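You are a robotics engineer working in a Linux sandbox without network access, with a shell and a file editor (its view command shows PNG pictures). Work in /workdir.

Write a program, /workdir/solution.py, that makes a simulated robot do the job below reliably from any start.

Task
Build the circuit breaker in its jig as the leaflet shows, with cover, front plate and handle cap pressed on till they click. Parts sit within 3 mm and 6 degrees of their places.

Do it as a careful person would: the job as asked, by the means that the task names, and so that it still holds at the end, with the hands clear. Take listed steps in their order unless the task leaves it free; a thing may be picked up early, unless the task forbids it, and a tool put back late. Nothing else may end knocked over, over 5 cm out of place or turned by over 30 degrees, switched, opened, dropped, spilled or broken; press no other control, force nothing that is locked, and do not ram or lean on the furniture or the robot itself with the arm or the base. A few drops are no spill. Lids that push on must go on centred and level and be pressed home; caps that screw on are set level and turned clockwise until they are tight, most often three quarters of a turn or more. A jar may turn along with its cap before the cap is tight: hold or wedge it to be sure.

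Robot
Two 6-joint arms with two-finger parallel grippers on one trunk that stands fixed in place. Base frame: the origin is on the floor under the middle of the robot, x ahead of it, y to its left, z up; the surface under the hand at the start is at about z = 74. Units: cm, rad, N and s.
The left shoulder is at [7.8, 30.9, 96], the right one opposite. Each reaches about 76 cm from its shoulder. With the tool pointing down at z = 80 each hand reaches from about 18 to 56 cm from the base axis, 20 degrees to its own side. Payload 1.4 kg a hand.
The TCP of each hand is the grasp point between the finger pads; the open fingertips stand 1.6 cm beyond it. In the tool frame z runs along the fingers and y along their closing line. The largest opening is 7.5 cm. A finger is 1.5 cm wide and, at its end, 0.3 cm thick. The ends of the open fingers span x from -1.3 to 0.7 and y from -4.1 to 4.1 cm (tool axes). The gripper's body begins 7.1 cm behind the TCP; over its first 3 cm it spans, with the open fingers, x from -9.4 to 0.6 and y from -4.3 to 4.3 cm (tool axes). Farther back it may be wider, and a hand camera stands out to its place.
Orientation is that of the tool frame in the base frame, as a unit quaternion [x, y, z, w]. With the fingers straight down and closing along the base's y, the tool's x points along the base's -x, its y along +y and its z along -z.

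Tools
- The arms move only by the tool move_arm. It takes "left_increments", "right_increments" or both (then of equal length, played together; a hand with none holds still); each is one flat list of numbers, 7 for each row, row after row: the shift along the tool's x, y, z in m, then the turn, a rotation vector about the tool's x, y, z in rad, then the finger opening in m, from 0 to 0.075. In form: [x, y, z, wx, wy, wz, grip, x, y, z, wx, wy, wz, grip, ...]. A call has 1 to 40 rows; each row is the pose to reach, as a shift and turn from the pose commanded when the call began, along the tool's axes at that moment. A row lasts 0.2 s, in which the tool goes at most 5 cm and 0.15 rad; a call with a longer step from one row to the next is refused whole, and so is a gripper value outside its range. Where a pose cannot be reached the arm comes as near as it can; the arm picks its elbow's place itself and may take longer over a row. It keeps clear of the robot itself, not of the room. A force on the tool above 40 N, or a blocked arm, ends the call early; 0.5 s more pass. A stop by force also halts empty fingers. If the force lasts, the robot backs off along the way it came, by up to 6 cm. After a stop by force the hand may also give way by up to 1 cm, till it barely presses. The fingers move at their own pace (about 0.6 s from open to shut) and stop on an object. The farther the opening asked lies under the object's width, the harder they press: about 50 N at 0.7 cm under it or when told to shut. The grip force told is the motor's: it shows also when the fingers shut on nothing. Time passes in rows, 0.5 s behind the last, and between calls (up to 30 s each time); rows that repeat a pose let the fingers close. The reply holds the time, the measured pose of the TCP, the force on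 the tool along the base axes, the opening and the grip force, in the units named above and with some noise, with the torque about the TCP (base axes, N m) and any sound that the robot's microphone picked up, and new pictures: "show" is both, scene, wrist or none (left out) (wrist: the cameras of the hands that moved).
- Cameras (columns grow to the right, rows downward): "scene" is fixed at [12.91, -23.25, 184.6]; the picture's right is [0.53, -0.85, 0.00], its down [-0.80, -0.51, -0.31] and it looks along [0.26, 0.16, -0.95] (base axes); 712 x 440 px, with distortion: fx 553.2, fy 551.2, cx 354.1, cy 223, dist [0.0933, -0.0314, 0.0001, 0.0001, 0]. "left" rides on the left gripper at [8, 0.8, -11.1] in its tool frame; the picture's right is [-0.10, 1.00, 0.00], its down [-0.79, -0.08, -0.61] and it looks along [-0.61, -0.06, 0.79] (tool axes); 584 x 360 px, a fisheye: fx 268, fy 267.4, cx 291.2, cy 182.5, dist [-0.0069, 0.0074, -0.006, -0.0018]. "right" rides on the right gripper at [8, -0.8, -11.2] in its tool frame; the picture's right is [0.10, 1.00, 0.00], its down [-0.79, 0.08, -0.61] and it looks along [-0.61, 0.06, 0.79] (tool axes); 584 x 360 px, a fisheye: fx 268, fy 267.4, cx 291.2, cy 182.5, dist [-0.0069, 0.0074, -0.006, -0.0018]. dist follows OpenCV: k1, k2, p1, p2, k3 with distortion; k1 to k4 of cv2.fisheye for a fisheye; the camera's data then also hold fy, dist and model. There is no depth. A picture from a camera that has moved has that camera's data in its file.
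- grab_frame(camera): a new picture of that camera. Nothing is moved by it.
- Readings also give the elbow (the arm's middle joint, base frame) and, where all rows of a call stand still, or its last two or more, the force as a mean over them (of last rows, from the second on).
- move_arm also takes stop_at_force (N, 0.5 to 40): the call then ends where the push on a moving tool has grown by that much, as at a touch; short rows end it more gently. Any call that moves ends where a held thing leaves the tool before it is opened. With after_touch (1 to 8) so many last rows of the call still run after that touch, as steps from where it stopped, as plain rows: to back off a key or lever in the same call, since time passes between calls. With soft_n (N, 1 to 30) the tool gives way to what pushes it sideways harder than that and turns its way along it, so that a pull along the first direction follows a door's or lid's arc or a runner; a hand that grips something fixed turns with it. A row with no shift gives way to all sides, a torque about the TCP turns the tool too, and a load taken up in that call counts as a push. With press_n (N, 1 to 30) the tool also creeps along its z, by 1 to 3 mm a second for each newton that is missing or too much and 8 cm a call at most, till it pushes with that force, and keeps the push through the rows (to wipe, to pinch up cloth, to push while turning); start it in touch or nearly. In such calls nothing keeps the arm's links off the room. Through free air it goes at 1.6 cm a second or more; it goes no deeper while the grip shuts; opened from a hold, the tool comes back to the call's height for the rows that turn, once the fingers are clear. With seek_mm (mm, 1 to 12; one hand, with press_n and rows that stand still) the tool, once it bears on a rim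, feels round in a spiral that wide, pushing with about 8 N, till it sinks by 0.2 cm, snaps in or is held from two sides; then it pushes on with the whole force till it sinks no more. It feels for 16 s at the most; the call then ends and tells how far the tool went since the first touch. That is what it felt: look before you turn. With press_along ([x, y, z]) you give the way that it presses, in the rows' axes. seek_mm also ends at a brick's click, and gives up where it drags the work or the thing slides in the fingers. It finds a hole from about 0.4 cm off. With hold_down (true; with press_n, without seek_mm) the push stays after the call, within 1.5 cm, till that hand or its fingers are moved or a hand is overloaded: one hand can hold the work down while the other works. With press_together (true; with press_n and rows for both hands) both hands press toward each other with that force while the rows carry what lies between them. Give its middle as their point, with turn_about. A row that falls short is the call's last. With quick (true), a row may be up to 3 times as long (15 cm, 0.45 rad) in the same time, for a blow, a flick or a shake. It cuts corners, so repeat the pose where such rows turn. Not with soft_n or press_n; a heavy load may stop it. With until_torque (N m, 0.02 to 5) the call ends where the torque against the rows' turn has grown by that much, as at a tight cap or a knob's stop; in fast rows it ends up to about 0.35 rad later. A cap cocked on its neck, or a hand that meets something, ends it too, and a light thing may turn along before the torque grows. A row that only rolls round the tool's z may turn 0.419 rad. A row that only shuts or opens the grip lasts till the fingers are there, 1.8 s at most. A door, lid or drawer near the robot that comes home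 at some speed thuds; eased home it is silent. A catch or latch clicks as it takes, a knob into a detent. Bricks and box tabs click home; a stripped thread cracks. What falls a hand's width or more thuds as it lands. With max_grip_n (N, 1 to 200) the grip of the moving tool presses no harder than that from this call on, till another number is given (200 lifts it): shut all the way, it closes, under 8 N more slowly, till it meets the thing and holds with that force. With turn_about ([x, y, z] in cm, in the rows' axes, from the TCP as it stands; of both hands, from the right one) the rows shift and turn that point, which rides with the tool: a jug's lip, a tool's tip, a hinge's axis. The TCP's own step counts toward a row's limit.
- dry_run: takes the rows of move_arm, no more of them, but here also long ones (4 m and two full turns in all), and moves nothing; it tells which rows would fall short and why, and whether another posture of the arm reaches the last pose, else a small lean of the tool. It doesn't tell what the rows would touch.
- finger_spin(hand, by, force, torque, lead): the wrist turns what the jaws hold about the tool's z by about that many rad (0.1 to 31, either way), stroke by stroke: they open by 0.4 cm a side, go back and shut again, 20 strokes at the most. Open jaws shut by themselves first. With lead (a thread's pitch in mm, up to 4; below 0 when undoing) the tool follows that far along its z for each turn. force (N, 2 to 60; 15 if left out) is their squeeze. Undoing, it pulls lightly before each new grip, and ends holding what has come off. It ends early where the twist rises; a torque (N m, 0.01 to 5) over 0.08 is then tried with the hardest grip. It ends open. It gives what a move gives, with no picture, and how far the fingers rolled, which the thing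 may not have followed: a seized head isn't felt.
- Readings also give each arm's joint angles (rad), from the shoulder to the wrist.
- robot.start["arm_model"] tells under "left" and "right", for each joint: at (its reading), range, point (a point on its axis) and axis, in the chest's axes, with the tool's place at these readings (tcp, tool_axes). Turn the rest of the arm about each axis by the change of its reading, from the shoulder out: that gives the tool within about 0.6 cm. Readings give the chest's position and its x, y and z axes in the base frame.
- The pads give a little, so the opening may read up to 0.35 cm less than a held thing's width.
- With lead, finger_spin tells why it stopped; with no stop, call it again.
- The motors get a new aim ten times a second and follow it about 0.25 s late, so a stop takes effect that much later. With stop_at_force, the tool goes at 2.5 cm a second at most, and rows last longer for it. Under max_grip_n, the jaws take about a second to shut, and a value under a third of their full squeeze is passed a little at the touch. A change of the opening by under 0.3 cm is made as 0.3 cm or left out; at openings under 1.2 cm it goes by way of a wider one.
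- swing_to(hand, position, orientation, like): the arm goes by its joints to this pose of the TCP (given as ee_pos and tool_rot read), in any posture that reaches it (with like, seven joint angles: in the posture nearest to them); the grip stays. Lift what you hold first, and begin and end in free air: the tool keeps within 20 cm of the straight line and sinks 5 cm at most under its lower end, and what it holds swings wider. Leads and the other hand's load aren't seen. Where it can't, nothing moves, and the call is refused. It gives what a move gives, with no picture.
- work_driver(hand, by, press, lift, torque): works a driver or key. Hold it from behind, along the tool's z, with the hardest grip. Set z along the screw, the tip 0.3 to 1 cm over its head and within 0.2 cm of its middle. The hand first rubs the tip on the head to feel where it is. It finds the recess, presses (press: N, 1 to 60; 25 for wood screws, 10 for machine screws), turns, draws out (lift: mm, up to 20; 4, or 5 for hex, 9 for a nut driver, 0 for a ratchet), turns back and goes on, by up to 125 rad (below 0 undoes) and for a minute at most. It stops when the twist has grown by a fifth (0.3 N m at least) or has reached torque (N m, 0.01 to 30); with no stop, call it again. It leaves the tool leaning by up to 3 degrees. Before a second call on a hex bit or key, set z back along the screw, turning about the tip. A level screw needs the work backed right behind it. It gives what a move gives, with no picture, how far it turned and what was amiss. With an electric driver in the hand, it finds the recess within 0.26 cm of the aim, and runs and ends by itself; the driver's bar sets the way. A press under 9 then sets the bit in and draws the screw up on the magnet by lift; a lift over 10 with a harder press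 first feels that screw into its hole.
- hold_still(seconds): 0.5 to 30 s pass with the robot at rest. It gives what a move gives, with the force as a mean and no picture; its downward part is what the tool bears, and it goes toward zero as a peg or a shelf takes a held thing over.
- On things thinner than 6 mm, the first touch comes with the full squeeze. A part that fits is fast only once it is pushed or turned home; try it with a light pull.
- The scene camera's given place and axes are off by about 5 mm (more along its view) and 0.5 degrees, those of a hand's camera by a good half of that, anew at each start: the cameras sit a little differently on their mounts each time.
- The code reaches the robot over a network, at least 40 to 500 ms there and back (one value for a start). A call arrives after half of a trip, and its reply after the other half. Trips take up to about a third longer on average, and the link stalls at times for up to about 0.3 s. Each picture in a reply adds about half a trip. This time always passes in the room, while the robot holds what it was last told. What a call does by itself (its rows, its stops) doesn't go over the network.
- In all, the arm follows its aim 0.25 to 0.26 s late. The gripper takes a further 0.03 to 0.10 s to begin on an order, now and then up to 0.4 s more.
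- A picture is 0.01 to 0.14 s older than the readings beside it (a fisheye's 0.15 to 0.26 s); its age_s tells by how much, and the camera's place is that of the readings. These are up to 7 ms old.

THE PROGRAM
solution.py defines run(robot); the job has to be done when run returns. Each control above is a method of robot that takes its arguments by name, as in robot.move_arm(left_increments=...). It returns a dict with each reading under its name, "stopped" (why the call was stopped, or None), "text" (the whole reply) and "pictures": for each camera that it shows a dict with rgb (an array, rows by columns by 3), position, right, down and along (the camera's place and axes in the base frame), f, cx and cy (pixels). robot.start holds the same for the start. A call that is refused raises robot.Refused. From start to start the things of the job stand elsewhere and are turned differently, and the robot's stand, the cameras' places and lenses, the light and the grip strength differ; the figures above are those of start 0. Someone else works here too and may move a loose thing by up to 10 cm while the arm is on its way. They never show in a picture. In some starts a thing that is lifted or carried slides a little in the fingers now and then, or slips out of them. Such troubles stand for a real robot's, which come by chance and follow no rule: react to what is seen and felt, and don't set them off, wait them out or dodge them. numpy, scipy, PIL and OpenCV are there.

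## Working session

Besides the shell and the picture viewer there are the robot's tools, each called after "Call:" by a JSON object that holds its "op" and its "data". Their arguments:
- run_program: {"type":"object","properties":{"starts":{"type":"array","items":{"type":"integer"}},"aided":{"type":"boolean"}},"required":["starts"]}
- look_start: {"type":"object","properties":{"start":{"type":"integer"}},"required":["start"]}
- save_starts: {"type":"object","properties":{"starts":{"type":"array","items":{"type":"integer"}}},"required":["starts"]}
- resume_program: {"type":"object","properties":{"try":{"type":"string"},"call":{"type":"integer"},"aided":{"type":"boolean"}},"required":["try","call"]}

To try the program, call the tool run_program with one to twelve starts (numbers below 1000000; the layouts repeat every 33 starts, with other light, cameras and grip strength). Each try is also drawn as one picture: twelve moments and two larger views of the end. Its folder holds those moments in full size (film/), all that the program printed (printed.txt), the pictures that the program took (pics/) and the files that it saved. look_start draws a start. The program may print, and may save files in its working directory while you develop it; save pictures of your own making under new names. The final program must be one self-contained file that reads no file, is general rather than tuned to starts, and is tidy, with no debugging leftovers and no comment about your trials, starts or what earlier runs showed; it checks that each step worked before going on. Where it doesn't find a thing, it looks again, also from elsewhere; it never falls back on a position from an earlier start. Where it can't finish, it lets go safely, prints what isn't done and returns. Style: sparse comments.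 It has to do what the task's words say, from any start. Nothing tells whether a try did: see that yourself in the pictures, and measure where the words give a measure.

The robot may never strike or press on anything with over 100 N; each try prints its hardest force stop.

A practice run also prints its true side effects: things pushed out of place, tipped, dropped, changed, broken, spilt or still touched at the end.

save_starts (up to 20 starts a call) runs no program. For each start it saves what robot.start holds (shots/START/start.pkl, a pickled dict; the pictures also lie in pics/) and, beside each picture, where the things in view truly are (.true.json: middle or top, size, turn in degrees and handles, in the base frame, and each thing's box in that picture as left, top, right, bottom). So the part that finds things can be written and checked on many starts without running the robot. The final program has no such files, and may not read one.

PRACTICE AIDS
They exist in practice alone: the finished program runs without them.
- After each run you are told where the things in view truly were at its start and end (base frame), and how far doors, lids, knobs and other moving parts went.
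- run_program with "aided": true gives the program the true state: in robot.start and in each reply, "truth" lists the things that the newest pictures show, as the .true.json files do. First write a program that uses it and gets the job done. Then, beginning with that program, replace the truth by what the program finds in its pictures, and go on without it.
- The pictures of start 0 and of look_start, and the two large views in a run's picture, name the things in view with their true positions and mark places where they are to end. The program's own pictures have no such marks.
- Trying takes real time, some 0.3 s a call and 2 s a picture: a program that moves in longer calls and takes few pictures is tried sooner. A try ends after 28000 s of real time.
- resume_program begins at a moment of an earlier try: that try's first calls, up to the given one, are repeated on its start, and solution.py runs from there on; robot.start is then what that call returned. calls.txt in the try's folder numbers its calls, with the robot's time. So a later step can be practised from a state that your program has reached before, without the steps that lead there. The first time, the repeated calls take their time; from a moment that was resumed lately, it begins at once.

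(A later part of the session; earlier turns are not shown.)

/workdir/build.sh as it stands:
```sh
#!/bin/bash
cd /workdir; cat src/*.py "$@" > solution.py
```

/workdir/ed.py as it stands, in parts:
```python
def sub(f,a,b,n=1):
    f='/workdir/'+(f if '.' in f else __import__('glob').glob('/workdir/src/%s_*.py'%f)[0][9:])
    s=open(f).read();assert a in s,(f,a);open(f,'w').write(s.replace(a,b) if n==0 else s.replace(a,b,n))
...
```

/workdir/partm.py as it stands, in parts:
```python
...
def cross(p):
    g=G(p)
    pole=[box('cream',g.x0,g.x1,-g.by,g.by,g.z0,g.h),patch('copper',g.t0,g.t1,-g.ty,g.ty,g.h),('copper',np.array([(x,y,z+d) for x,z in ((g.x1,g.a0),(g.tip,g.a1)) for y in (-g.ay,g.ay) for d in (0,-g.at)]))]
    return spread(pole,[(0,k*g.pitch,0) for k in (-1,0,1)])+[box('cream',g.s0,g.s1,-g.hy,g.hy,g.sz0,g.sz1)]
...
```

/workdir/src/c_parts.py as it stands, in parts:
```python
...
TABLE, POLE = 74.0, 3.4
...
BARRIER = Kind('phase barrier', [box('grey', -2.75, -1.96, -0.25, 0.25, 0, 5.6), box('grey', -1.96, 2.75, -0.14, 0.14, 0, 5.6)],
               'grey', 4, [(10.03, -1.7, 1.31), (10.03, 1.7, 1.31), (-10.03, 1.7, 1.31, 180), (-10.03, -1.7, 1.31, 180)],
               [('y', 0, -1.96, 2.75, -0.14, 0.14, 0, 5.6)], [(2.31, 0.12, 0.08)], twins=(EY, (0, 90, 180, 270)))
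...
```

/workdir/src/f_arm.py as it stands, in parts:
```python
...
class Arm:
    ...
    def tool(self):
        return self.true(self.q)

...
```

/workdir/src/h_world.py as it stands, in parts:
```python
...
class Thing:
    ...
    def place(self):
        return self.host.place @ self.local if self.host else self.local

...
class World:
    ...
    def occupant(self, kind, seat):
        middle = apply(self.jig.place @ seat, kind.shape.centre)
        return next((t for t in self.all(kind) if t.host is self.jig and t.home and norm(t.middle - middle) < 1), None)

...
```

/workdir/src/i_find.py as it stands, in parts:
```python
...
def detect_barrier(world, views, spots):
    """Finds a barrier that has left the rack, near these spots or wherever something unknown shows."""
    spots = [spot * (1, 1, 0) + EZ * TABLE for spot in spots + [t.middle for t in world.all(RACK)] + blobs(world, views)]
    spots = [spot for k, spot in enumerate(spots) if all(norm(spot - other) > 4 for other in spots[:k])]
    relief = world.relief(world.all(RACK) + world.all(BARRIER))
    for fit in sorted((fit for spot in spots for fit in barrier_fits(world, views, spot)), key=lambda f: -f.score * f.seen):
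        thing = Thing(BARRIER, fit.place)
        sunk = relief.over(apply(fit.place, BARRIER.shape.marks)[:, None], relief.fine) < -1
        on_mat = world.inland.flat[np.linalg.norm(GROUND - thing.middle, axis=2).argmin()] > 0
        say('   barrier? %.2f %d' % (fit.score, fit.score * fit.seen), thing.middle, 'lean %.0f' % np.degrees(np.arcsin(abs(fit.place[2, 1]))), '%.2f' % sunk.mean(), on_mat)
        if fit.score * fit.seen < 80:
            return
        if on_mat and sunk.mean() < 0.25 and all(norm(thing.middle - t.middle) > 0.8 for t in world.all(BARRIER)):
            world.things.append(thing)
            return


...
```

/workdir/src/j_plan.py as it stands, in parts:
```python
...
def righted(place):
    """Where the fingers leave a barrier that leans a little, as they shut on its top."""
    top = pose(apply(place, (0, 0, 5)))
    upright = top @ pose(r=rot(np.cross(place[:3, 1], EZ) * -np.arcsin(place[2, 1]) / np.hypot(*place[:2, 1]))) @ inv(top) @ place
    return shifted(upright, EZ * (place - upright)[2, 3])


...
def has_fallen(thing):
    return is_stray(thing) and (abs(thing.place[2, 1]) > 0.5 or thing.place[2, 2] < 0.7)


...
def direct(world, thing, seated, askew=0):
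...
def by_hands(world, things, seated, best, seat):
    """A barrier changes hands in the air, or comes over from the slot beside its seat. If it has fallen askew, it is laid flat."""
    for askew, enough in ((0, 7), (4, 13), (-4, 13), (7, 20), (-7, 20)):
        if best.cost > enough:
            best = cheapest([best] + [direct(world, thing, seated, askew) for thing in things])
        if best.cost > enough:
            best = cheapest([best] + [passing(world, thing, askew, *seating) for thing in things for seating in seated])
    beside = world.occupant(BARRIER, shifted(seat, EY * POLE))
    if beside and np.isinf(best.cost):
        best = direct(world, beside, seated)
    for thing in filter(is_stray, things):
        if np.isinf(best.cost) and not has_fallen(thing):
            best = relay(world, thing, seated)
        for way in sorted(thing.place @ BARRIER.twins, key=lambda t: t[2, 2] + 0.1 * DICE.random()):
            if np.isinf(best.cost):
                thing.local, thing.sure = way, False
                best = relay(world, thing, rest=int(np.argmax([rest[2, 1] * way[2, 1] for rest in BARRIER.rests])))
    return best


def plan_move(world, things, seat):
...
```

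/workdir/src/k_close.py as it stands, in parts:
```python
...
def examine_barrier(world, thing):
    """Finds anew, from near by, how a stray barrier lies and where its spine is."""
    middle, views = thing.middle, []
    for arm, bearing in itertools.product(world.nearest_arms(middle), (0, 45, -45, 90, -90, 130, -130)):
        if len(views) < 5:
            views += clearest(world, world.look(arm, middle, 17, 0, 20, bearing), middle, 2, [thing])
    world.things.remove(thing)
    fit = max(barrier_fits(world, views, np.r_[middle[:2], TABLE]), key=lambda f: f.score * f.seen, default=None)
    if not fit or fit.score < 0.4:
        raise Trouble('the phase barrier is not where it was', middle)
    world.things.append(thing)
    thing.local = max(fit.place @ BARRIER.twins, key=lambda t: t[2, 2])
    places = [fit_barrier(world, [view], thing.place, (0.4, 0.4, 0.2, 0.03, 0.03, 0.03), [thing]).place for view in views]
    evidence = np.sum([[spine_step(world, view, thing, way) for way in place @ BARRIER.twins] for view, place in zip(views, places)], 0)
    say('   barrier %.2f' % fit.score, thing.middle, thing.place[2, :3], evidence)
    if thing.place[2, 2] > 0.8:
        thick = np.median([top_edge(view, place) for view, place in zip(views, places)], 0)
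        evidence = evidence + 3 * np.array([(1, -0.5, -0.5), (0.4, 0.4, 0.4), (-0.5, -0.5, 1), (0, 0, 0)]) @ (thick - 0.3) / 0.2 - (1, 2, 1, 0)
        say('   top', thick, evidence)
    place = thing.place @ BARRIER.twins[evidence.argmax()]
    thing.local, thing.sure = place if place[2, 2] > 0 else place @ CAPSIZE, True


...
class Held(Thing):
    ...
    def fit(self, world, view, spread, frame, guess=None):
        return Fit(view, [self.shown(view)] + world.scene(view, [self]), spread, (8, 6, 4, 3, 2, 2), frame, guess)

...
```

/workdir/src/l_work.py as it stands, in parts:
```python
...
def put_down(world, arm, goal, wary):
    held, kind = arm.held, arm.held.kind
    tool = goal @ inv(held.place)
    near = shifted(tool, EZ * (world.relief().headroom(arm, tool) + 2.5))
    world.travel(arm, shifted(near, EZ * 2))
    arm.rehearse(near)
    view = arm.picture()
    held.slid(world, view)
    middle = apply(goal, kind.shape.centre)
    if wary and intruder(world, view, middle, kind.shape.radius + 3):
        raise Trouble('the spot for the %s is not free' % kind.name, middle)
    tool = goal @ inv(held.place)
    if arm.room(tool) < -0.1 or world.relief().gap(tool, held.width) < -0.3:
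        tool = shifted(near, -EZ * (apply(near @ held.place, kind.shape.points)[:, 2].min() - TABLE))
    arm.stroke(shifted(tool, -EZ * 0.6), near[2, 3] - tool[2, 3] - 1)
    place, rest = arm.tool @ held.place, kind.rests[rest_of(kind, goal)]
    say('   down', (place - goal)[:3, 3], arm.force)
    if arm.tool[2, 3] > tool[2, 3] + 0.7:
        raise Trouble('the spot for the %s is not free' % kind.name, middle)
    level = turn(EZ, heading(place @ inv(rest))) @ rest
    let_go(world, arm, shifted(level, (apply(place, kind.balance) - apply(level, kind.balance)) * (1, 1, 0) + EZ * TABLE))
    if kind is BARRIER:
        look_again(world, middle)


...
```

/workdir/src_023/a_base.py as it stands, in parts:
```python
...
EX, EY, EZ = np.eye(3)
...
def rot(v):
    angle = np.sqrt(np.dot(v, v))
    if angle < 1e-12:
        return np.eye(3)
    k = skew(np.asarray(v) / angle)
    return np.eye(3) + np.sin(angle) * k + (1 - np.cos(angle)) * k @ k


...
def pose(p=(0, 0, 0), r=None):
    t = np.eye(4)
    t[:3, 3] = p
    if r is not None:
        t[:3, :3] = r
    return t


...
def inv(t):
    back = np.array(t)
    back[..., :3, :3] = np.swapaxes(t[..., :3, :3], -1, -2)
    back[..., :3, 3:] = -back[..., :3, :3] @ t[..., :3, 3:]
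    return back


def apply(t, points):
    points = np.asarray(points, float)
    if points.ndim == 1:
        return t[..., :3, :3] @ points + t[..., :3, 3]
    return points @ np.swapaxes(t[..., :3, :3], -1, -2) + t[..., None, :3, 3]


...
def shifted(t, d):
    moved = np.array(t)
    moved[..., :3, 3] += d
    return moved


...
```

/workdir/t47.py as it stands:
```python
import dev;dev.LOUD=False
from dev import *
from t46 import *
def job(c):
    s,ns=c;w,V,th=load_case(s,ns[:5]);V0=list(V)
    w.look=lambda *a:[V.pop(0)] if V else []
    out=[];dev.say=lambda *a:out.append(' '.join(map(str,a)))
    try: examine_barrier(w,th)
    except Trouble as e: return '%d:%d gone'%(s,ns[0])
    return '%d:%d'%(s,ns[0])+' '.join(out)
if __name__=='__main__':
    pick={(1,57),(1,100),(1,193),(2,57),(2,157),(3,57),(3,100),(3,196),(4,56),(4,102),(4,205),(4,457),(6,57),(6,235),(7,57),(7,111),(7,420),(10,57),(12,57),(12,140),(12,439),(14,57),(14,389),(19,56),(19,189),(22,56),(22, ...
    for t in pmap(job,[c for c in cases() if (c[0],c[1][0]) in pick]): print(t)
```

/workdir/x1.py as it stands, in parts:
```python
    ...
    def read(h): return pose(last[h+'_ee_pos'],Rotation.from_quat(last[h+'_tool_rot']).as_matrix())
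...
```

```bash
cd /workdir && cat > /tmp/e1.py <<'E'
from ed import *
sub('k',"""        evidence = evidence + 3 * np.array([(1, -0.5, -0.5), (0.4, 0.4, 0.4), (-0.5, -0.5, 1), (0, 0, 0)]) @ (thick - 0.3) / 0.2 - (1, 2, 1, 0)
""","""        evidence = np.maximum(evidence, 0) / 2 + (20 * (thick - 0.3) @ np.array([(1, 0.3, -0.3, 0), (-0.7, 0.7, -0.7, 0), (-0.3, 0.3, 1, 0)]) - (2, 3, 2, 0))
""")
sub('j',"""    top = pose(apply(place, (0, 0, 5)))
    upright = top @ pose(r=rot(np.cross(place[:3, 1], EZ) * -np.arcsin(place[2, 1]) / np.hypot(*place[:2, 1]))) @ inv(top) @ place
    return shifted(upright, EZ * (place - upright)[2, 3])
""","""    level, lean = np.cross(place[:3, 1], EZ) / np.hypot(*place[:2, 1]), np.arcsin(place[2, 1])
    top = pose(apply(place, BARRIER.shape.centre) + 2.2 * np.cross(level, place[:3, 1]))
    return shifted(top @ pose(r=rot(-lean * level)) @ inv(top) @ place, EZ * 5 * (1 - np.cos(lean)))
""")
sub('j',"(abs(thing.place[2, 1]) > 0.5 or thing.place[2, 2] < 0.7)","(abs(thing.place[2, 1]) > 0.5 or thing.place[2, 2] < -0.5)")
sub('j',"""    beside = world.occupant(BARRIER, shifted(seat, EY * POLE))
    if beside and np.isinf(best.cost):
        best = direct(world, beside, seated)
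""","")
sub('j',"""BARRIER.rests])))
    return best
""","""BARRIER.rests])))
    beside = world.occupant(BARRIER, shifted(seat, EY * POLE))
    return direct(world, beside, seated) if beside and np.isinf(best.cost) else best
""")
sub('l',"if arm.tool[2, 3] > tool[2, 3] + 0.7:","if arm.tool[2, 3] > tool[2, 3] + (1.6 if kind is BARRIER else 0.7):")
sub('i',"if on_mat and sunk.mean() < 0.25 and","if fit.score > 0.45 and on_mat and sunk.mean() < 0.25 and")
E
python3 /tmp/e1.py 2>&1 || (cp /tmp/e1.py e1.py && python3 e1.py); grep -n "class Kind" -A32 src/c_parts.py; ./build.sh devlog.py; timeout 560 python3 t47.py 2>&1 | grep top | cut -c1-220
```

```text
45:class Kind:
46-    """What a thing looks like, where it belongs and how it may be held.
47-
48-    seats: places in the jig. holds: (closing axes, reluctance, bounds of the block that is held).
49-    gates: (height over the seat at which it meets a guide, play along x, play along y). drop: how far it may slide in
50-    by itself. host: the part that it goes onto. twins: (axis, angles) of the turns after which it looks much the same.
51-    """
52-
53-    def __init__(self, name, solids, marker, count=1, seats=(), holds=(), gates=(), drop=0.0, turns=(0,), host=None,
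54-                 clicks=False, twins=None, label=None):
55-        self.name, self.shape, self.marker, self.count = name, Shape(solids), PAINTS.index(marker), count
56-        self.seats = [pose(s[:3]) @ turn(EZ, s[3] if len(s) > 3 else 0) for s in seats]
57-        self.holds, self.gates, self.drop, self.host, self.clicks, self.label = holds, np.array(gates), drop, host, clicks, label
58-        self.turns, middle = [turn(EZ, a) for a in turns], pose(self.shape.centre)
59-        self.twins = twins and np.array([middle @ turn(twins[0], a) @ inv(middle) for a in twins[1]])
60-        bounds = np.array([(v.min(0), v.max(0)) for v in self.shape.solids])
61-        bulk = np.ptp(bounds, axis=1).prod(1)
62-        self.balance = bulk @ bounds.mean(1) / bulk.sum()
63-        faces = np.unique(ConvexHull(self.shape.points).equations.round(4), axis=0)
64-        heights = -faces[:, :3] @ self.balance - faces[:, 3]
65-        stable = (heights[:, None] * (faces[:, :3] @ faces[:, :3].T) <= heights + 1e-3).all(1)
66-        self.rests = [np.eye(4)]
67-        for face in faces[stable & (heights < 1.5 * self.balance[2])]:
68-            if all(rest[2, :3] @ face[:3] > -0.95 for rest in self.rests):
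69-                axis = np.cross(EZ, face[:3]) if face[2] < 0.999 else EY
70-                self.rests.append(pose((0, 0, -face[3]), rot(axis / norm(axis) * np.arccos(-face[2]))))
71-
72-
73-JIG = Kind('jig', jig_solids(), 'board')
74-RACK_SOLIDS = [box('navy', -6.5, 6.5, -2.2, 2.2, 0, 0.5)] + mirrored(bolt(5.67, 0, 0.5), 0) + spread(
75-    mirrored([box('navy', 0.24, 0.55, -1.6, 1.6, 0.5, 2)], 0), [(x, 0, 0) for x in SLOTS])
76-RACK = Kind('rack', RACK_SOLIDS, 'navy', seats=[(x, 0, 0.5, 90) for x in SLOTS])
77-FULL_RACK = Kind('rack', RACK_SOLIDS + [box('grey', x - 0.14, x + 0.14, -2.75, 2.75, 0.5, 6.1) for x in SLOTS], 'navy')
1:57   barrier 0.74 [40.75 19.48 77.41] [-0.    0.04  1.  ] [ 1.43  0.    0.   -0.5 ]    top [0.54 0.28 0.28] [ 3.92 -1.96 -3.56  0.  ]
2:57   barrier 0.76 [45.5  21.71 77.37] [0.19 0.01 0.98] [ 1.   0.  -0.5 -1. ]    top [0.54 0.3  0.28] [ 3.42 -1.68 -3.84  0.  ]
3:57   barrier 0.70 [36.54 14.2  77.48] [ 0.   -0.03  1.  ] [ 3.   0.   0.  -0.5]    top [0.54 0.28 0.3 ] [ 4.58 -1.84 -3.16  0.  ]
3:100   barrier 0.61 [40.11  4.98 76.9 ] [-0.01  0.    1.  ] [-1.   0.   1.5 -1.5]    top [0.42 0.24 0.32] [ 1.12 -3.   -0.73  0.  ]
4:56   barrier 0.68 [50.08 28.09 77.32] [ 0.01 -0.04  1.  ] [ 0.    0.   -0.33  0.  ]    top [0.54 0.3  0.28] [ 2.92 -1.68 -3.84  0.  ]
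4:102   barrier 0.61 [48.23 21.4  76.76] [-0.01  0.01  1.  ] [-0.5   0.   -0.23 -0.04]    top [0.28 0.32 0.28] [-2.56 -2.96 -2.56  0.  ]
4:205   barrier 0.80 [48.35 21.75 76.76] [-0.   -0.01  1.  ] [ 0.    0.   -0.25 -0.71]    top [0.3  0.28 0.3 ] [-1.72 -3.28 -1.72  0.  ]
4:457   barrier 0.71 [31.98  3.3  76.92] [-0.01 -0.01  1.  ] [-0.5  0.   0.  -0.5]    top [0.32 0.28 0.28] [-1.2  -3.28 -2.24  0.  ]
6:57   barrier 0.42 [46.22  4.57 77.09] [-0.01  0.12  0.99] [ 1.5   0.   -0.9   0.02]    top [0.26 0.18 0.18] [ 0.35 -5.64 -2.48  0.01]
7:57   barrier 0.80 [41.98 23.36 77.34] [-0.01  0.    1.  ] [ 1.5   0.   -0.47 -1.5 ]    top [0.52 0.26 0.3 ] [ 3.71 -2.24 -2.76  0.  ]
7:111   barrier 0.74 [48.79  8.64 76.72] [-0.   -0.01  1.  ] [-0.5   0.   -0.5  -0.52]    top [0.3  0.28 0.28] [-1.6  -3.4  -2.12  0.  ]
7:420   barrier 0.75 [38.31  4.83 76.7 ] [-0.   -0.01  1.  ] [ 0.    0.   -0.5   1.26]    top [0.26 0.28 0.28] [-2.4  -3.64 -1.88  0.63]
10:57   barrier 0.76 [41.3  12.96 76.93] [-0.01  0.    1.  ] [-0.95  0.   -0.5  -1.5 ]    top [0.3  0.28 0.28] [-1.6  -3.4  -2.12  0.  ]
12:57   barrier 0.69 [37.78 16.99 76.91] [0.01 0.   1.  ] [-1.    0.   -0.81 -0.99]    top [0.32 0.3  0.3 ] [-1.6  -2.88 -2.12  0.  ]
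12:140   barrier 0.70 [44.92 11.97 76.66] [ 0.   -0.01  1.  ] [-0.5   0.   -0.5  -0.92]    top [0.3  0.28 0.28] [-1.6  -3.4  -2.12  0.  ]
14:57   barrier 0.80 [35.56 19.47 77.51] [0.   0.01 1.  ] [-0.5  0.  -0.5 -1. ]    top [0.54 0.3  0.3 ] [ 2.8  -1.56 -3.44  0.  ]
14:389   barrier 0.51 [33.37  9.86 77.1 ] [-0.    0.01  1.  ] [-0.31  0.   -0.33 -0.3 ]    top [0.3 0.3 0.3] [-2. -3. -2.  0.]
19:56   barrier 0.60 [42.89 30.17 77.18] [-0.   -0.03  1.  ] [ 0.   0.  -0.5  0. ]    top [0.56 0.3  0.3 ] [ 3.2  -1.44 -3.56  0.  ]
19:189   barrier 0.55 [42.8  30.27 77.19] [-0.    0.01  1.  ] [ 1.5  0.  -0.5  1. ]    top [0.56 0.32 0.32] [ 3.55 -1.04 -3.44  0.5 ]
```

```bash
cd /workdir && cat t45.py | head -40; ls resume.txt 2>/dev/null; cat devlog.py | head -60; timeout 400 python3 t45.py 2>&1 | tail -20 | cut -c1-200
```

```text
import dev;dev.LOUD=False
from dev import *
import t43,time
def job(c):
    w,views,spot=t43.case(*c);t0=time.time()
    w.things=[t for t in w.things if not is_stray(t)]
    n=len(w.things);detect_barrier(w,views,[spot]);t1=time.time()
    if len(w.things)==n: return '%s none %.0fs'%(c,t1-t0)
    th=w.things[-1];V=list(views)
    w.look=lambda *a:[V.pop(0)] if V else []
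    out=[];dev.say=lambda *a:out.append(a)
    try: examine_barrier(w,th)
    except Trouble as e: return '%s %s'%(c,e)
    txt='%s %.0fs ev%s up%s '%(c,t1-t0,[o for o in out if 'examine' in o[0]][-1][1],th.place[2,:3].round(2))
    seat=[s for s in BARRIER.seats if not w.occupant(BARRIER,s)][0];t1=time.time()
    try: txt+=describe(w,plan_move(w,[th],seat))
    except Trouble as e: txt+=str(e)
    return txt+' %.0fs'%(time.time()-t1)
if __name__=='__main__':
    for t in pmap(job,t43.CASES): print(t)


import pickle, time, traceback, sys, os
np.set_printoptions(precision=2,suppress=True,linewidth=170)
LINES=[];WORLDS=[]
_init=World.__init__
def _new(w,r): _init(w,r);WORLDS.append(w)
World.__init__=_new
def say(*a):
    line='%d '%(TAP.n if 'TAP' in globals() else 0)+' '.join(map(str,a))
    if 'TAP' in globals(): TAP.said.write(line+'\n');TAP.said.flush()
    if globals().get('LOUD') or 'TAP' in globals() and a[0] in('TROUBLE','   DOES NOT SIT'): print(line)
def describe(w,p):
    g=p.grasp;a=p.thing.place@g;b=(w.all(JIG)[0].place@p.goal if p.drop is not None else p.goal)@g
    return '%s %s %s%s%.0f/%.0f%s=%.1f'%(p.thing.kind.name[:4],p.thing.middle[:2].round(),p.arm.side[0].upper(),'xyz'[np.abs(g[:3,1]).argmax()],tilt(a@DOWN),tilt(b@DOWN),'>%s'%p.goal[:2,3].round() if p.drop is None else 'd%.1f'%p.drop if p.drop>0 else '',p.cost)+(' then '+describe(w,p.onward) if p.onward else '')
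class Tap:
    def __init__(s, robot):
        s.r=robot;s.start=robot.start;s.Refused=robot.Refused;s.n=s.pictures=0;s.f=open('log.stream','wb');s.said=open('say.txt','w')
    def put(s,*x): pickle.dump(x,s.f);s.f.flush()
    def __getattr__(s, name):
        def call(**kw):
            if WORLDS: s.put('states',s.n,pickle.dumps(freeze(WORLDS[-1],True)))
            r=getattr(s.r,name)(**kw);s.put('log',s.n,(name,kw,dict(r)));s.n+=1;s.pictures+=name=='grab_frame';return r
        return call
def records(f):
    with open(f,'rb') as h:
        while True:
            try: yield pickle.load(h)
            except (EOFError,pickle.UnpicklingError): return
def freeze(w,light=False):
    things=list({id(t):t for t in w.things+[s.thing for s in w.sightings]+[t.host for t in w.things if t.host]}.values())
    ix=lambda t:[id(x) for x in things].index(id(t))
    return dict(things=[(t.kind.name,t.local.copy(),ix(t.host) if t.host else None,t in w.things,{k:v for k,v in vars(t).items() if k not in('kind','local','host')}) for t in things],
        arms=[{k:(v if k!='held' or not v else (v.kind.name,{k:x for k,x in vars(v).items() if k not in('kind','look','mask')})) for k,v in vars(a).items() if k not in('robot','chain','latest')} for a in w.arms],
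        sightings=[(w.arms.index(s.arm),ix(s.thing),{k:v for k,v in vars(s).items() if k not in('arm','thing')}) for s in w.sightings if not light],
        more={k:v for k,v in vars(w).items() if k not in('arms','things','sightings') and not(light and k=='inland')})
def thaw(w,d):
    K={k.name:k for k in globals().values() if isinstance(k,Kind) and k is not FULL_RACK}
    T=[Thing(K[n],l) for n,l,*_ in d['things']]
    for t,(_,_,h,_,m) in zip(T,d['things']): t.host=None if h is None else T[h];vars(t).update(m)
    w.things=[t for t,x in zip(T,d['things']) if x[3]];w.sightings=[]
    for a,v in zip(w.arms,d['arms']):
        vars(a).update(v)
        if 'command' not in v: a.command=a.chain.forward(a.q+a.lag)
        if a.held: n,m=a.held;a.held=Held.__new__(Held);vars(a.held).update(m);a.held.kind=K[n]
    for a,t,v in d['sightings']:
        s=Sighting.__new__(Sighting);vars(s).update(v);s.arm,s.thing=w.arms[a],T[t];w.sightings.append(s)
    vars(w).update(d['more'])
    if w.inland is not None: w.inland=w.inland.astype(np.float32)
    elif w.all(JIG): w.inland=np.maximum(GROUND[...,0]-w.jig.middle[0]+20,0)
    return w
def mark(w,tag):
    say('MARK',tag)
    if 'TAP' in globals():
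        d=freeze(w);d['more']['inland']=d['more']['inland'].astype(np.float16);TAP.put('marks',TAP.n,(tag,d))
if 'run' in globals():
  _run=run
  def run(robot):
    global TAP
    import resource
    for t in pmap(job,t43.CASES): print(t)
             ~~~~^^^^^^^^^^^^^^^
  File "/workdir/dev.py", line 132, in pmap
    with ProcessPoolExecutor(2,mp_context=multiprocessing.get_context('spawn'),max_tasks_per_child=1) as p: return list(p.map(f,xs))
                                                                                                                   ~~~~^^^^^^^^^^^^^
    for element in iterable:
                   ^^^^^^^^
    yield _result_or_cancel(fs.pop())
          ~~~~~~~~~~~~~~~~~^^^^^^^^^^
    return fut.result(timeout)
           ~~~~~~~~~~^^^^^^^^^
    return self.__get_result()
           ~~~~~~~~~~~~~~~~~^^
    raise self._exception
IndexError: list index out of range
```

```bash
cd /workdir && sed -i "s/\[o for o in out if 'examine' in o\[0\]\]\[-1\]\[1\]/out[-1][-1]/" t45.py && timeout 560 python3 t45.py 2>&1 | tail -20 | cut -c1-200
```

```text
(1, 55) 10s ev[ 2.96 -1.72 -2.76  0.  ] up[-0.01  0.01  1.  ] phas [41. 19.] Ry40/40=3.5 2s
(1, 101) 14s ev[ 2.66 -1.94 -3.58  0.  ] up[-0.4  -0.1   0.91] phas [46. 22.] Ly26/50=10.1 3s
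(2, 54) 4s ev[ 2.96 -1.44 -3.04  0.  ] up[0.02 0.04 1.  ] phas [46. 25.] Ly49/50>[38.  7.]=8.1 then phas [46. 25.] Ry41/40=0.0 4s
(2, 108) 11s ev[ 2.68 -1.44 -3.04  0.  ] up[0.02 0.03 1.  ] phas [51. 25.] Ly44/45>[38.  7.]=8.1 then phas [51. 25.] Ry41/40=0.0 3s
(3, 55) 9s ev[ 0.64 -0.96 -3.52  0.  ] up[0.06 0.2  0.98] phas [39. 13.] Ry24/23=1.8 2s
(4, 54) 7s ev[-3.16 -1.32  3.83  0.  ] up[-0.01 -0.48  0.88] phas [48. 29.] Ly45/52=7.3 3s
(4, 145) 10s ev[-1.  -0.5  0.  -0.5] up[-0.03 -0.99  0.13] phas [49. 24.] Lx8/13>[34.  3.]=1.2 4s
(6, 55) 8s ev[-2.08 -4.48  0.23  0.  ] up[-0.01 -0.02  1.  ] phas [48.  3.] Ly10/10>[43.  5.]=3.1 8s
(6, 100) 9s ev[ 2.12  0.   -0.5   0.5 ] up[-0.01  0.7   0.71] phas [52. 13.] Lx45/90>[46. -7.]=8.3 then phas [52. 13.] Ry51/30=0.0 2s
(7, 55) 11s ev[-1.6  -2.88 -2.12  0.  ] up[ 0.94 -0.31  0.12] phas [42. 19.] Ly13/70>[30.  0.]=5.6 then phas [42. 19.] Ry102/20=0.0 4s
(7, 153) 13s ev[-0.5  0.   1.5 -1.5] up[-0.02 -0.92  0.39] phas [53. 24.] Lx7/24>[46. 34.]=1.3 4s
(12, 56) 8s ev[ 2.92 -1.68 -3.84  0.  ] up[ 0.08 -0.06  0.99] phas [37. 23.] Ry40/35=3.0 2s
(12, 101) 9s ev[ 2.88 -1.64 -3.1   0.  ] up[ 0.02 -0.08  1.  ] phas [45. 22.] Ly41/40=3.9 2s
(19, 54) the phase barrier is not where it was
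(19, 180) 14s ev[ 3.32 -0.52 -3.96  0.  ] up[ 0.07 -0.03  1.  ] phas [40. 31.] Ly34/30=2.2 2s
(22, 54) 5s ev[ 2.4  -1.16 -3.32  0.  ] up[ 0.01 -0.06  1.  ] phas [51. 29.] Ly50/50=7.5 3s
(22, 134) 6s ev[-3.16 -2.88 -0.56  0.  ] up[ 1.   -0.01  0.06] phas [47. 18.] Ly26/60>[38.  7.]=6.6 then phas [47. 18.] Ry121/35=0.0 4s
(32, 68) 9s ev[ 2.8  -1.56 -3.44  0.  ] up[0.02 0.02 1.  ] phas [51. 30.] Ly39/40>[46.  7.]=8.7 then phas [51. 30.] Ry46/45=0.0 3s
(32, 144) 9s ev[-0.5   0.   -1.    0.59] up[ 0.68 -0.74  0.01] phas [56. 23.] Lx43/10>[45. 31.]=1.7 1s
```

```bash
cd /workdir && ./build.sh devlog.py && rm -rf src_025 && cp -r src src_025 && python3 -c "import ast;ast.parse(open('solution.py').read())"
```

```text
(no output)
```

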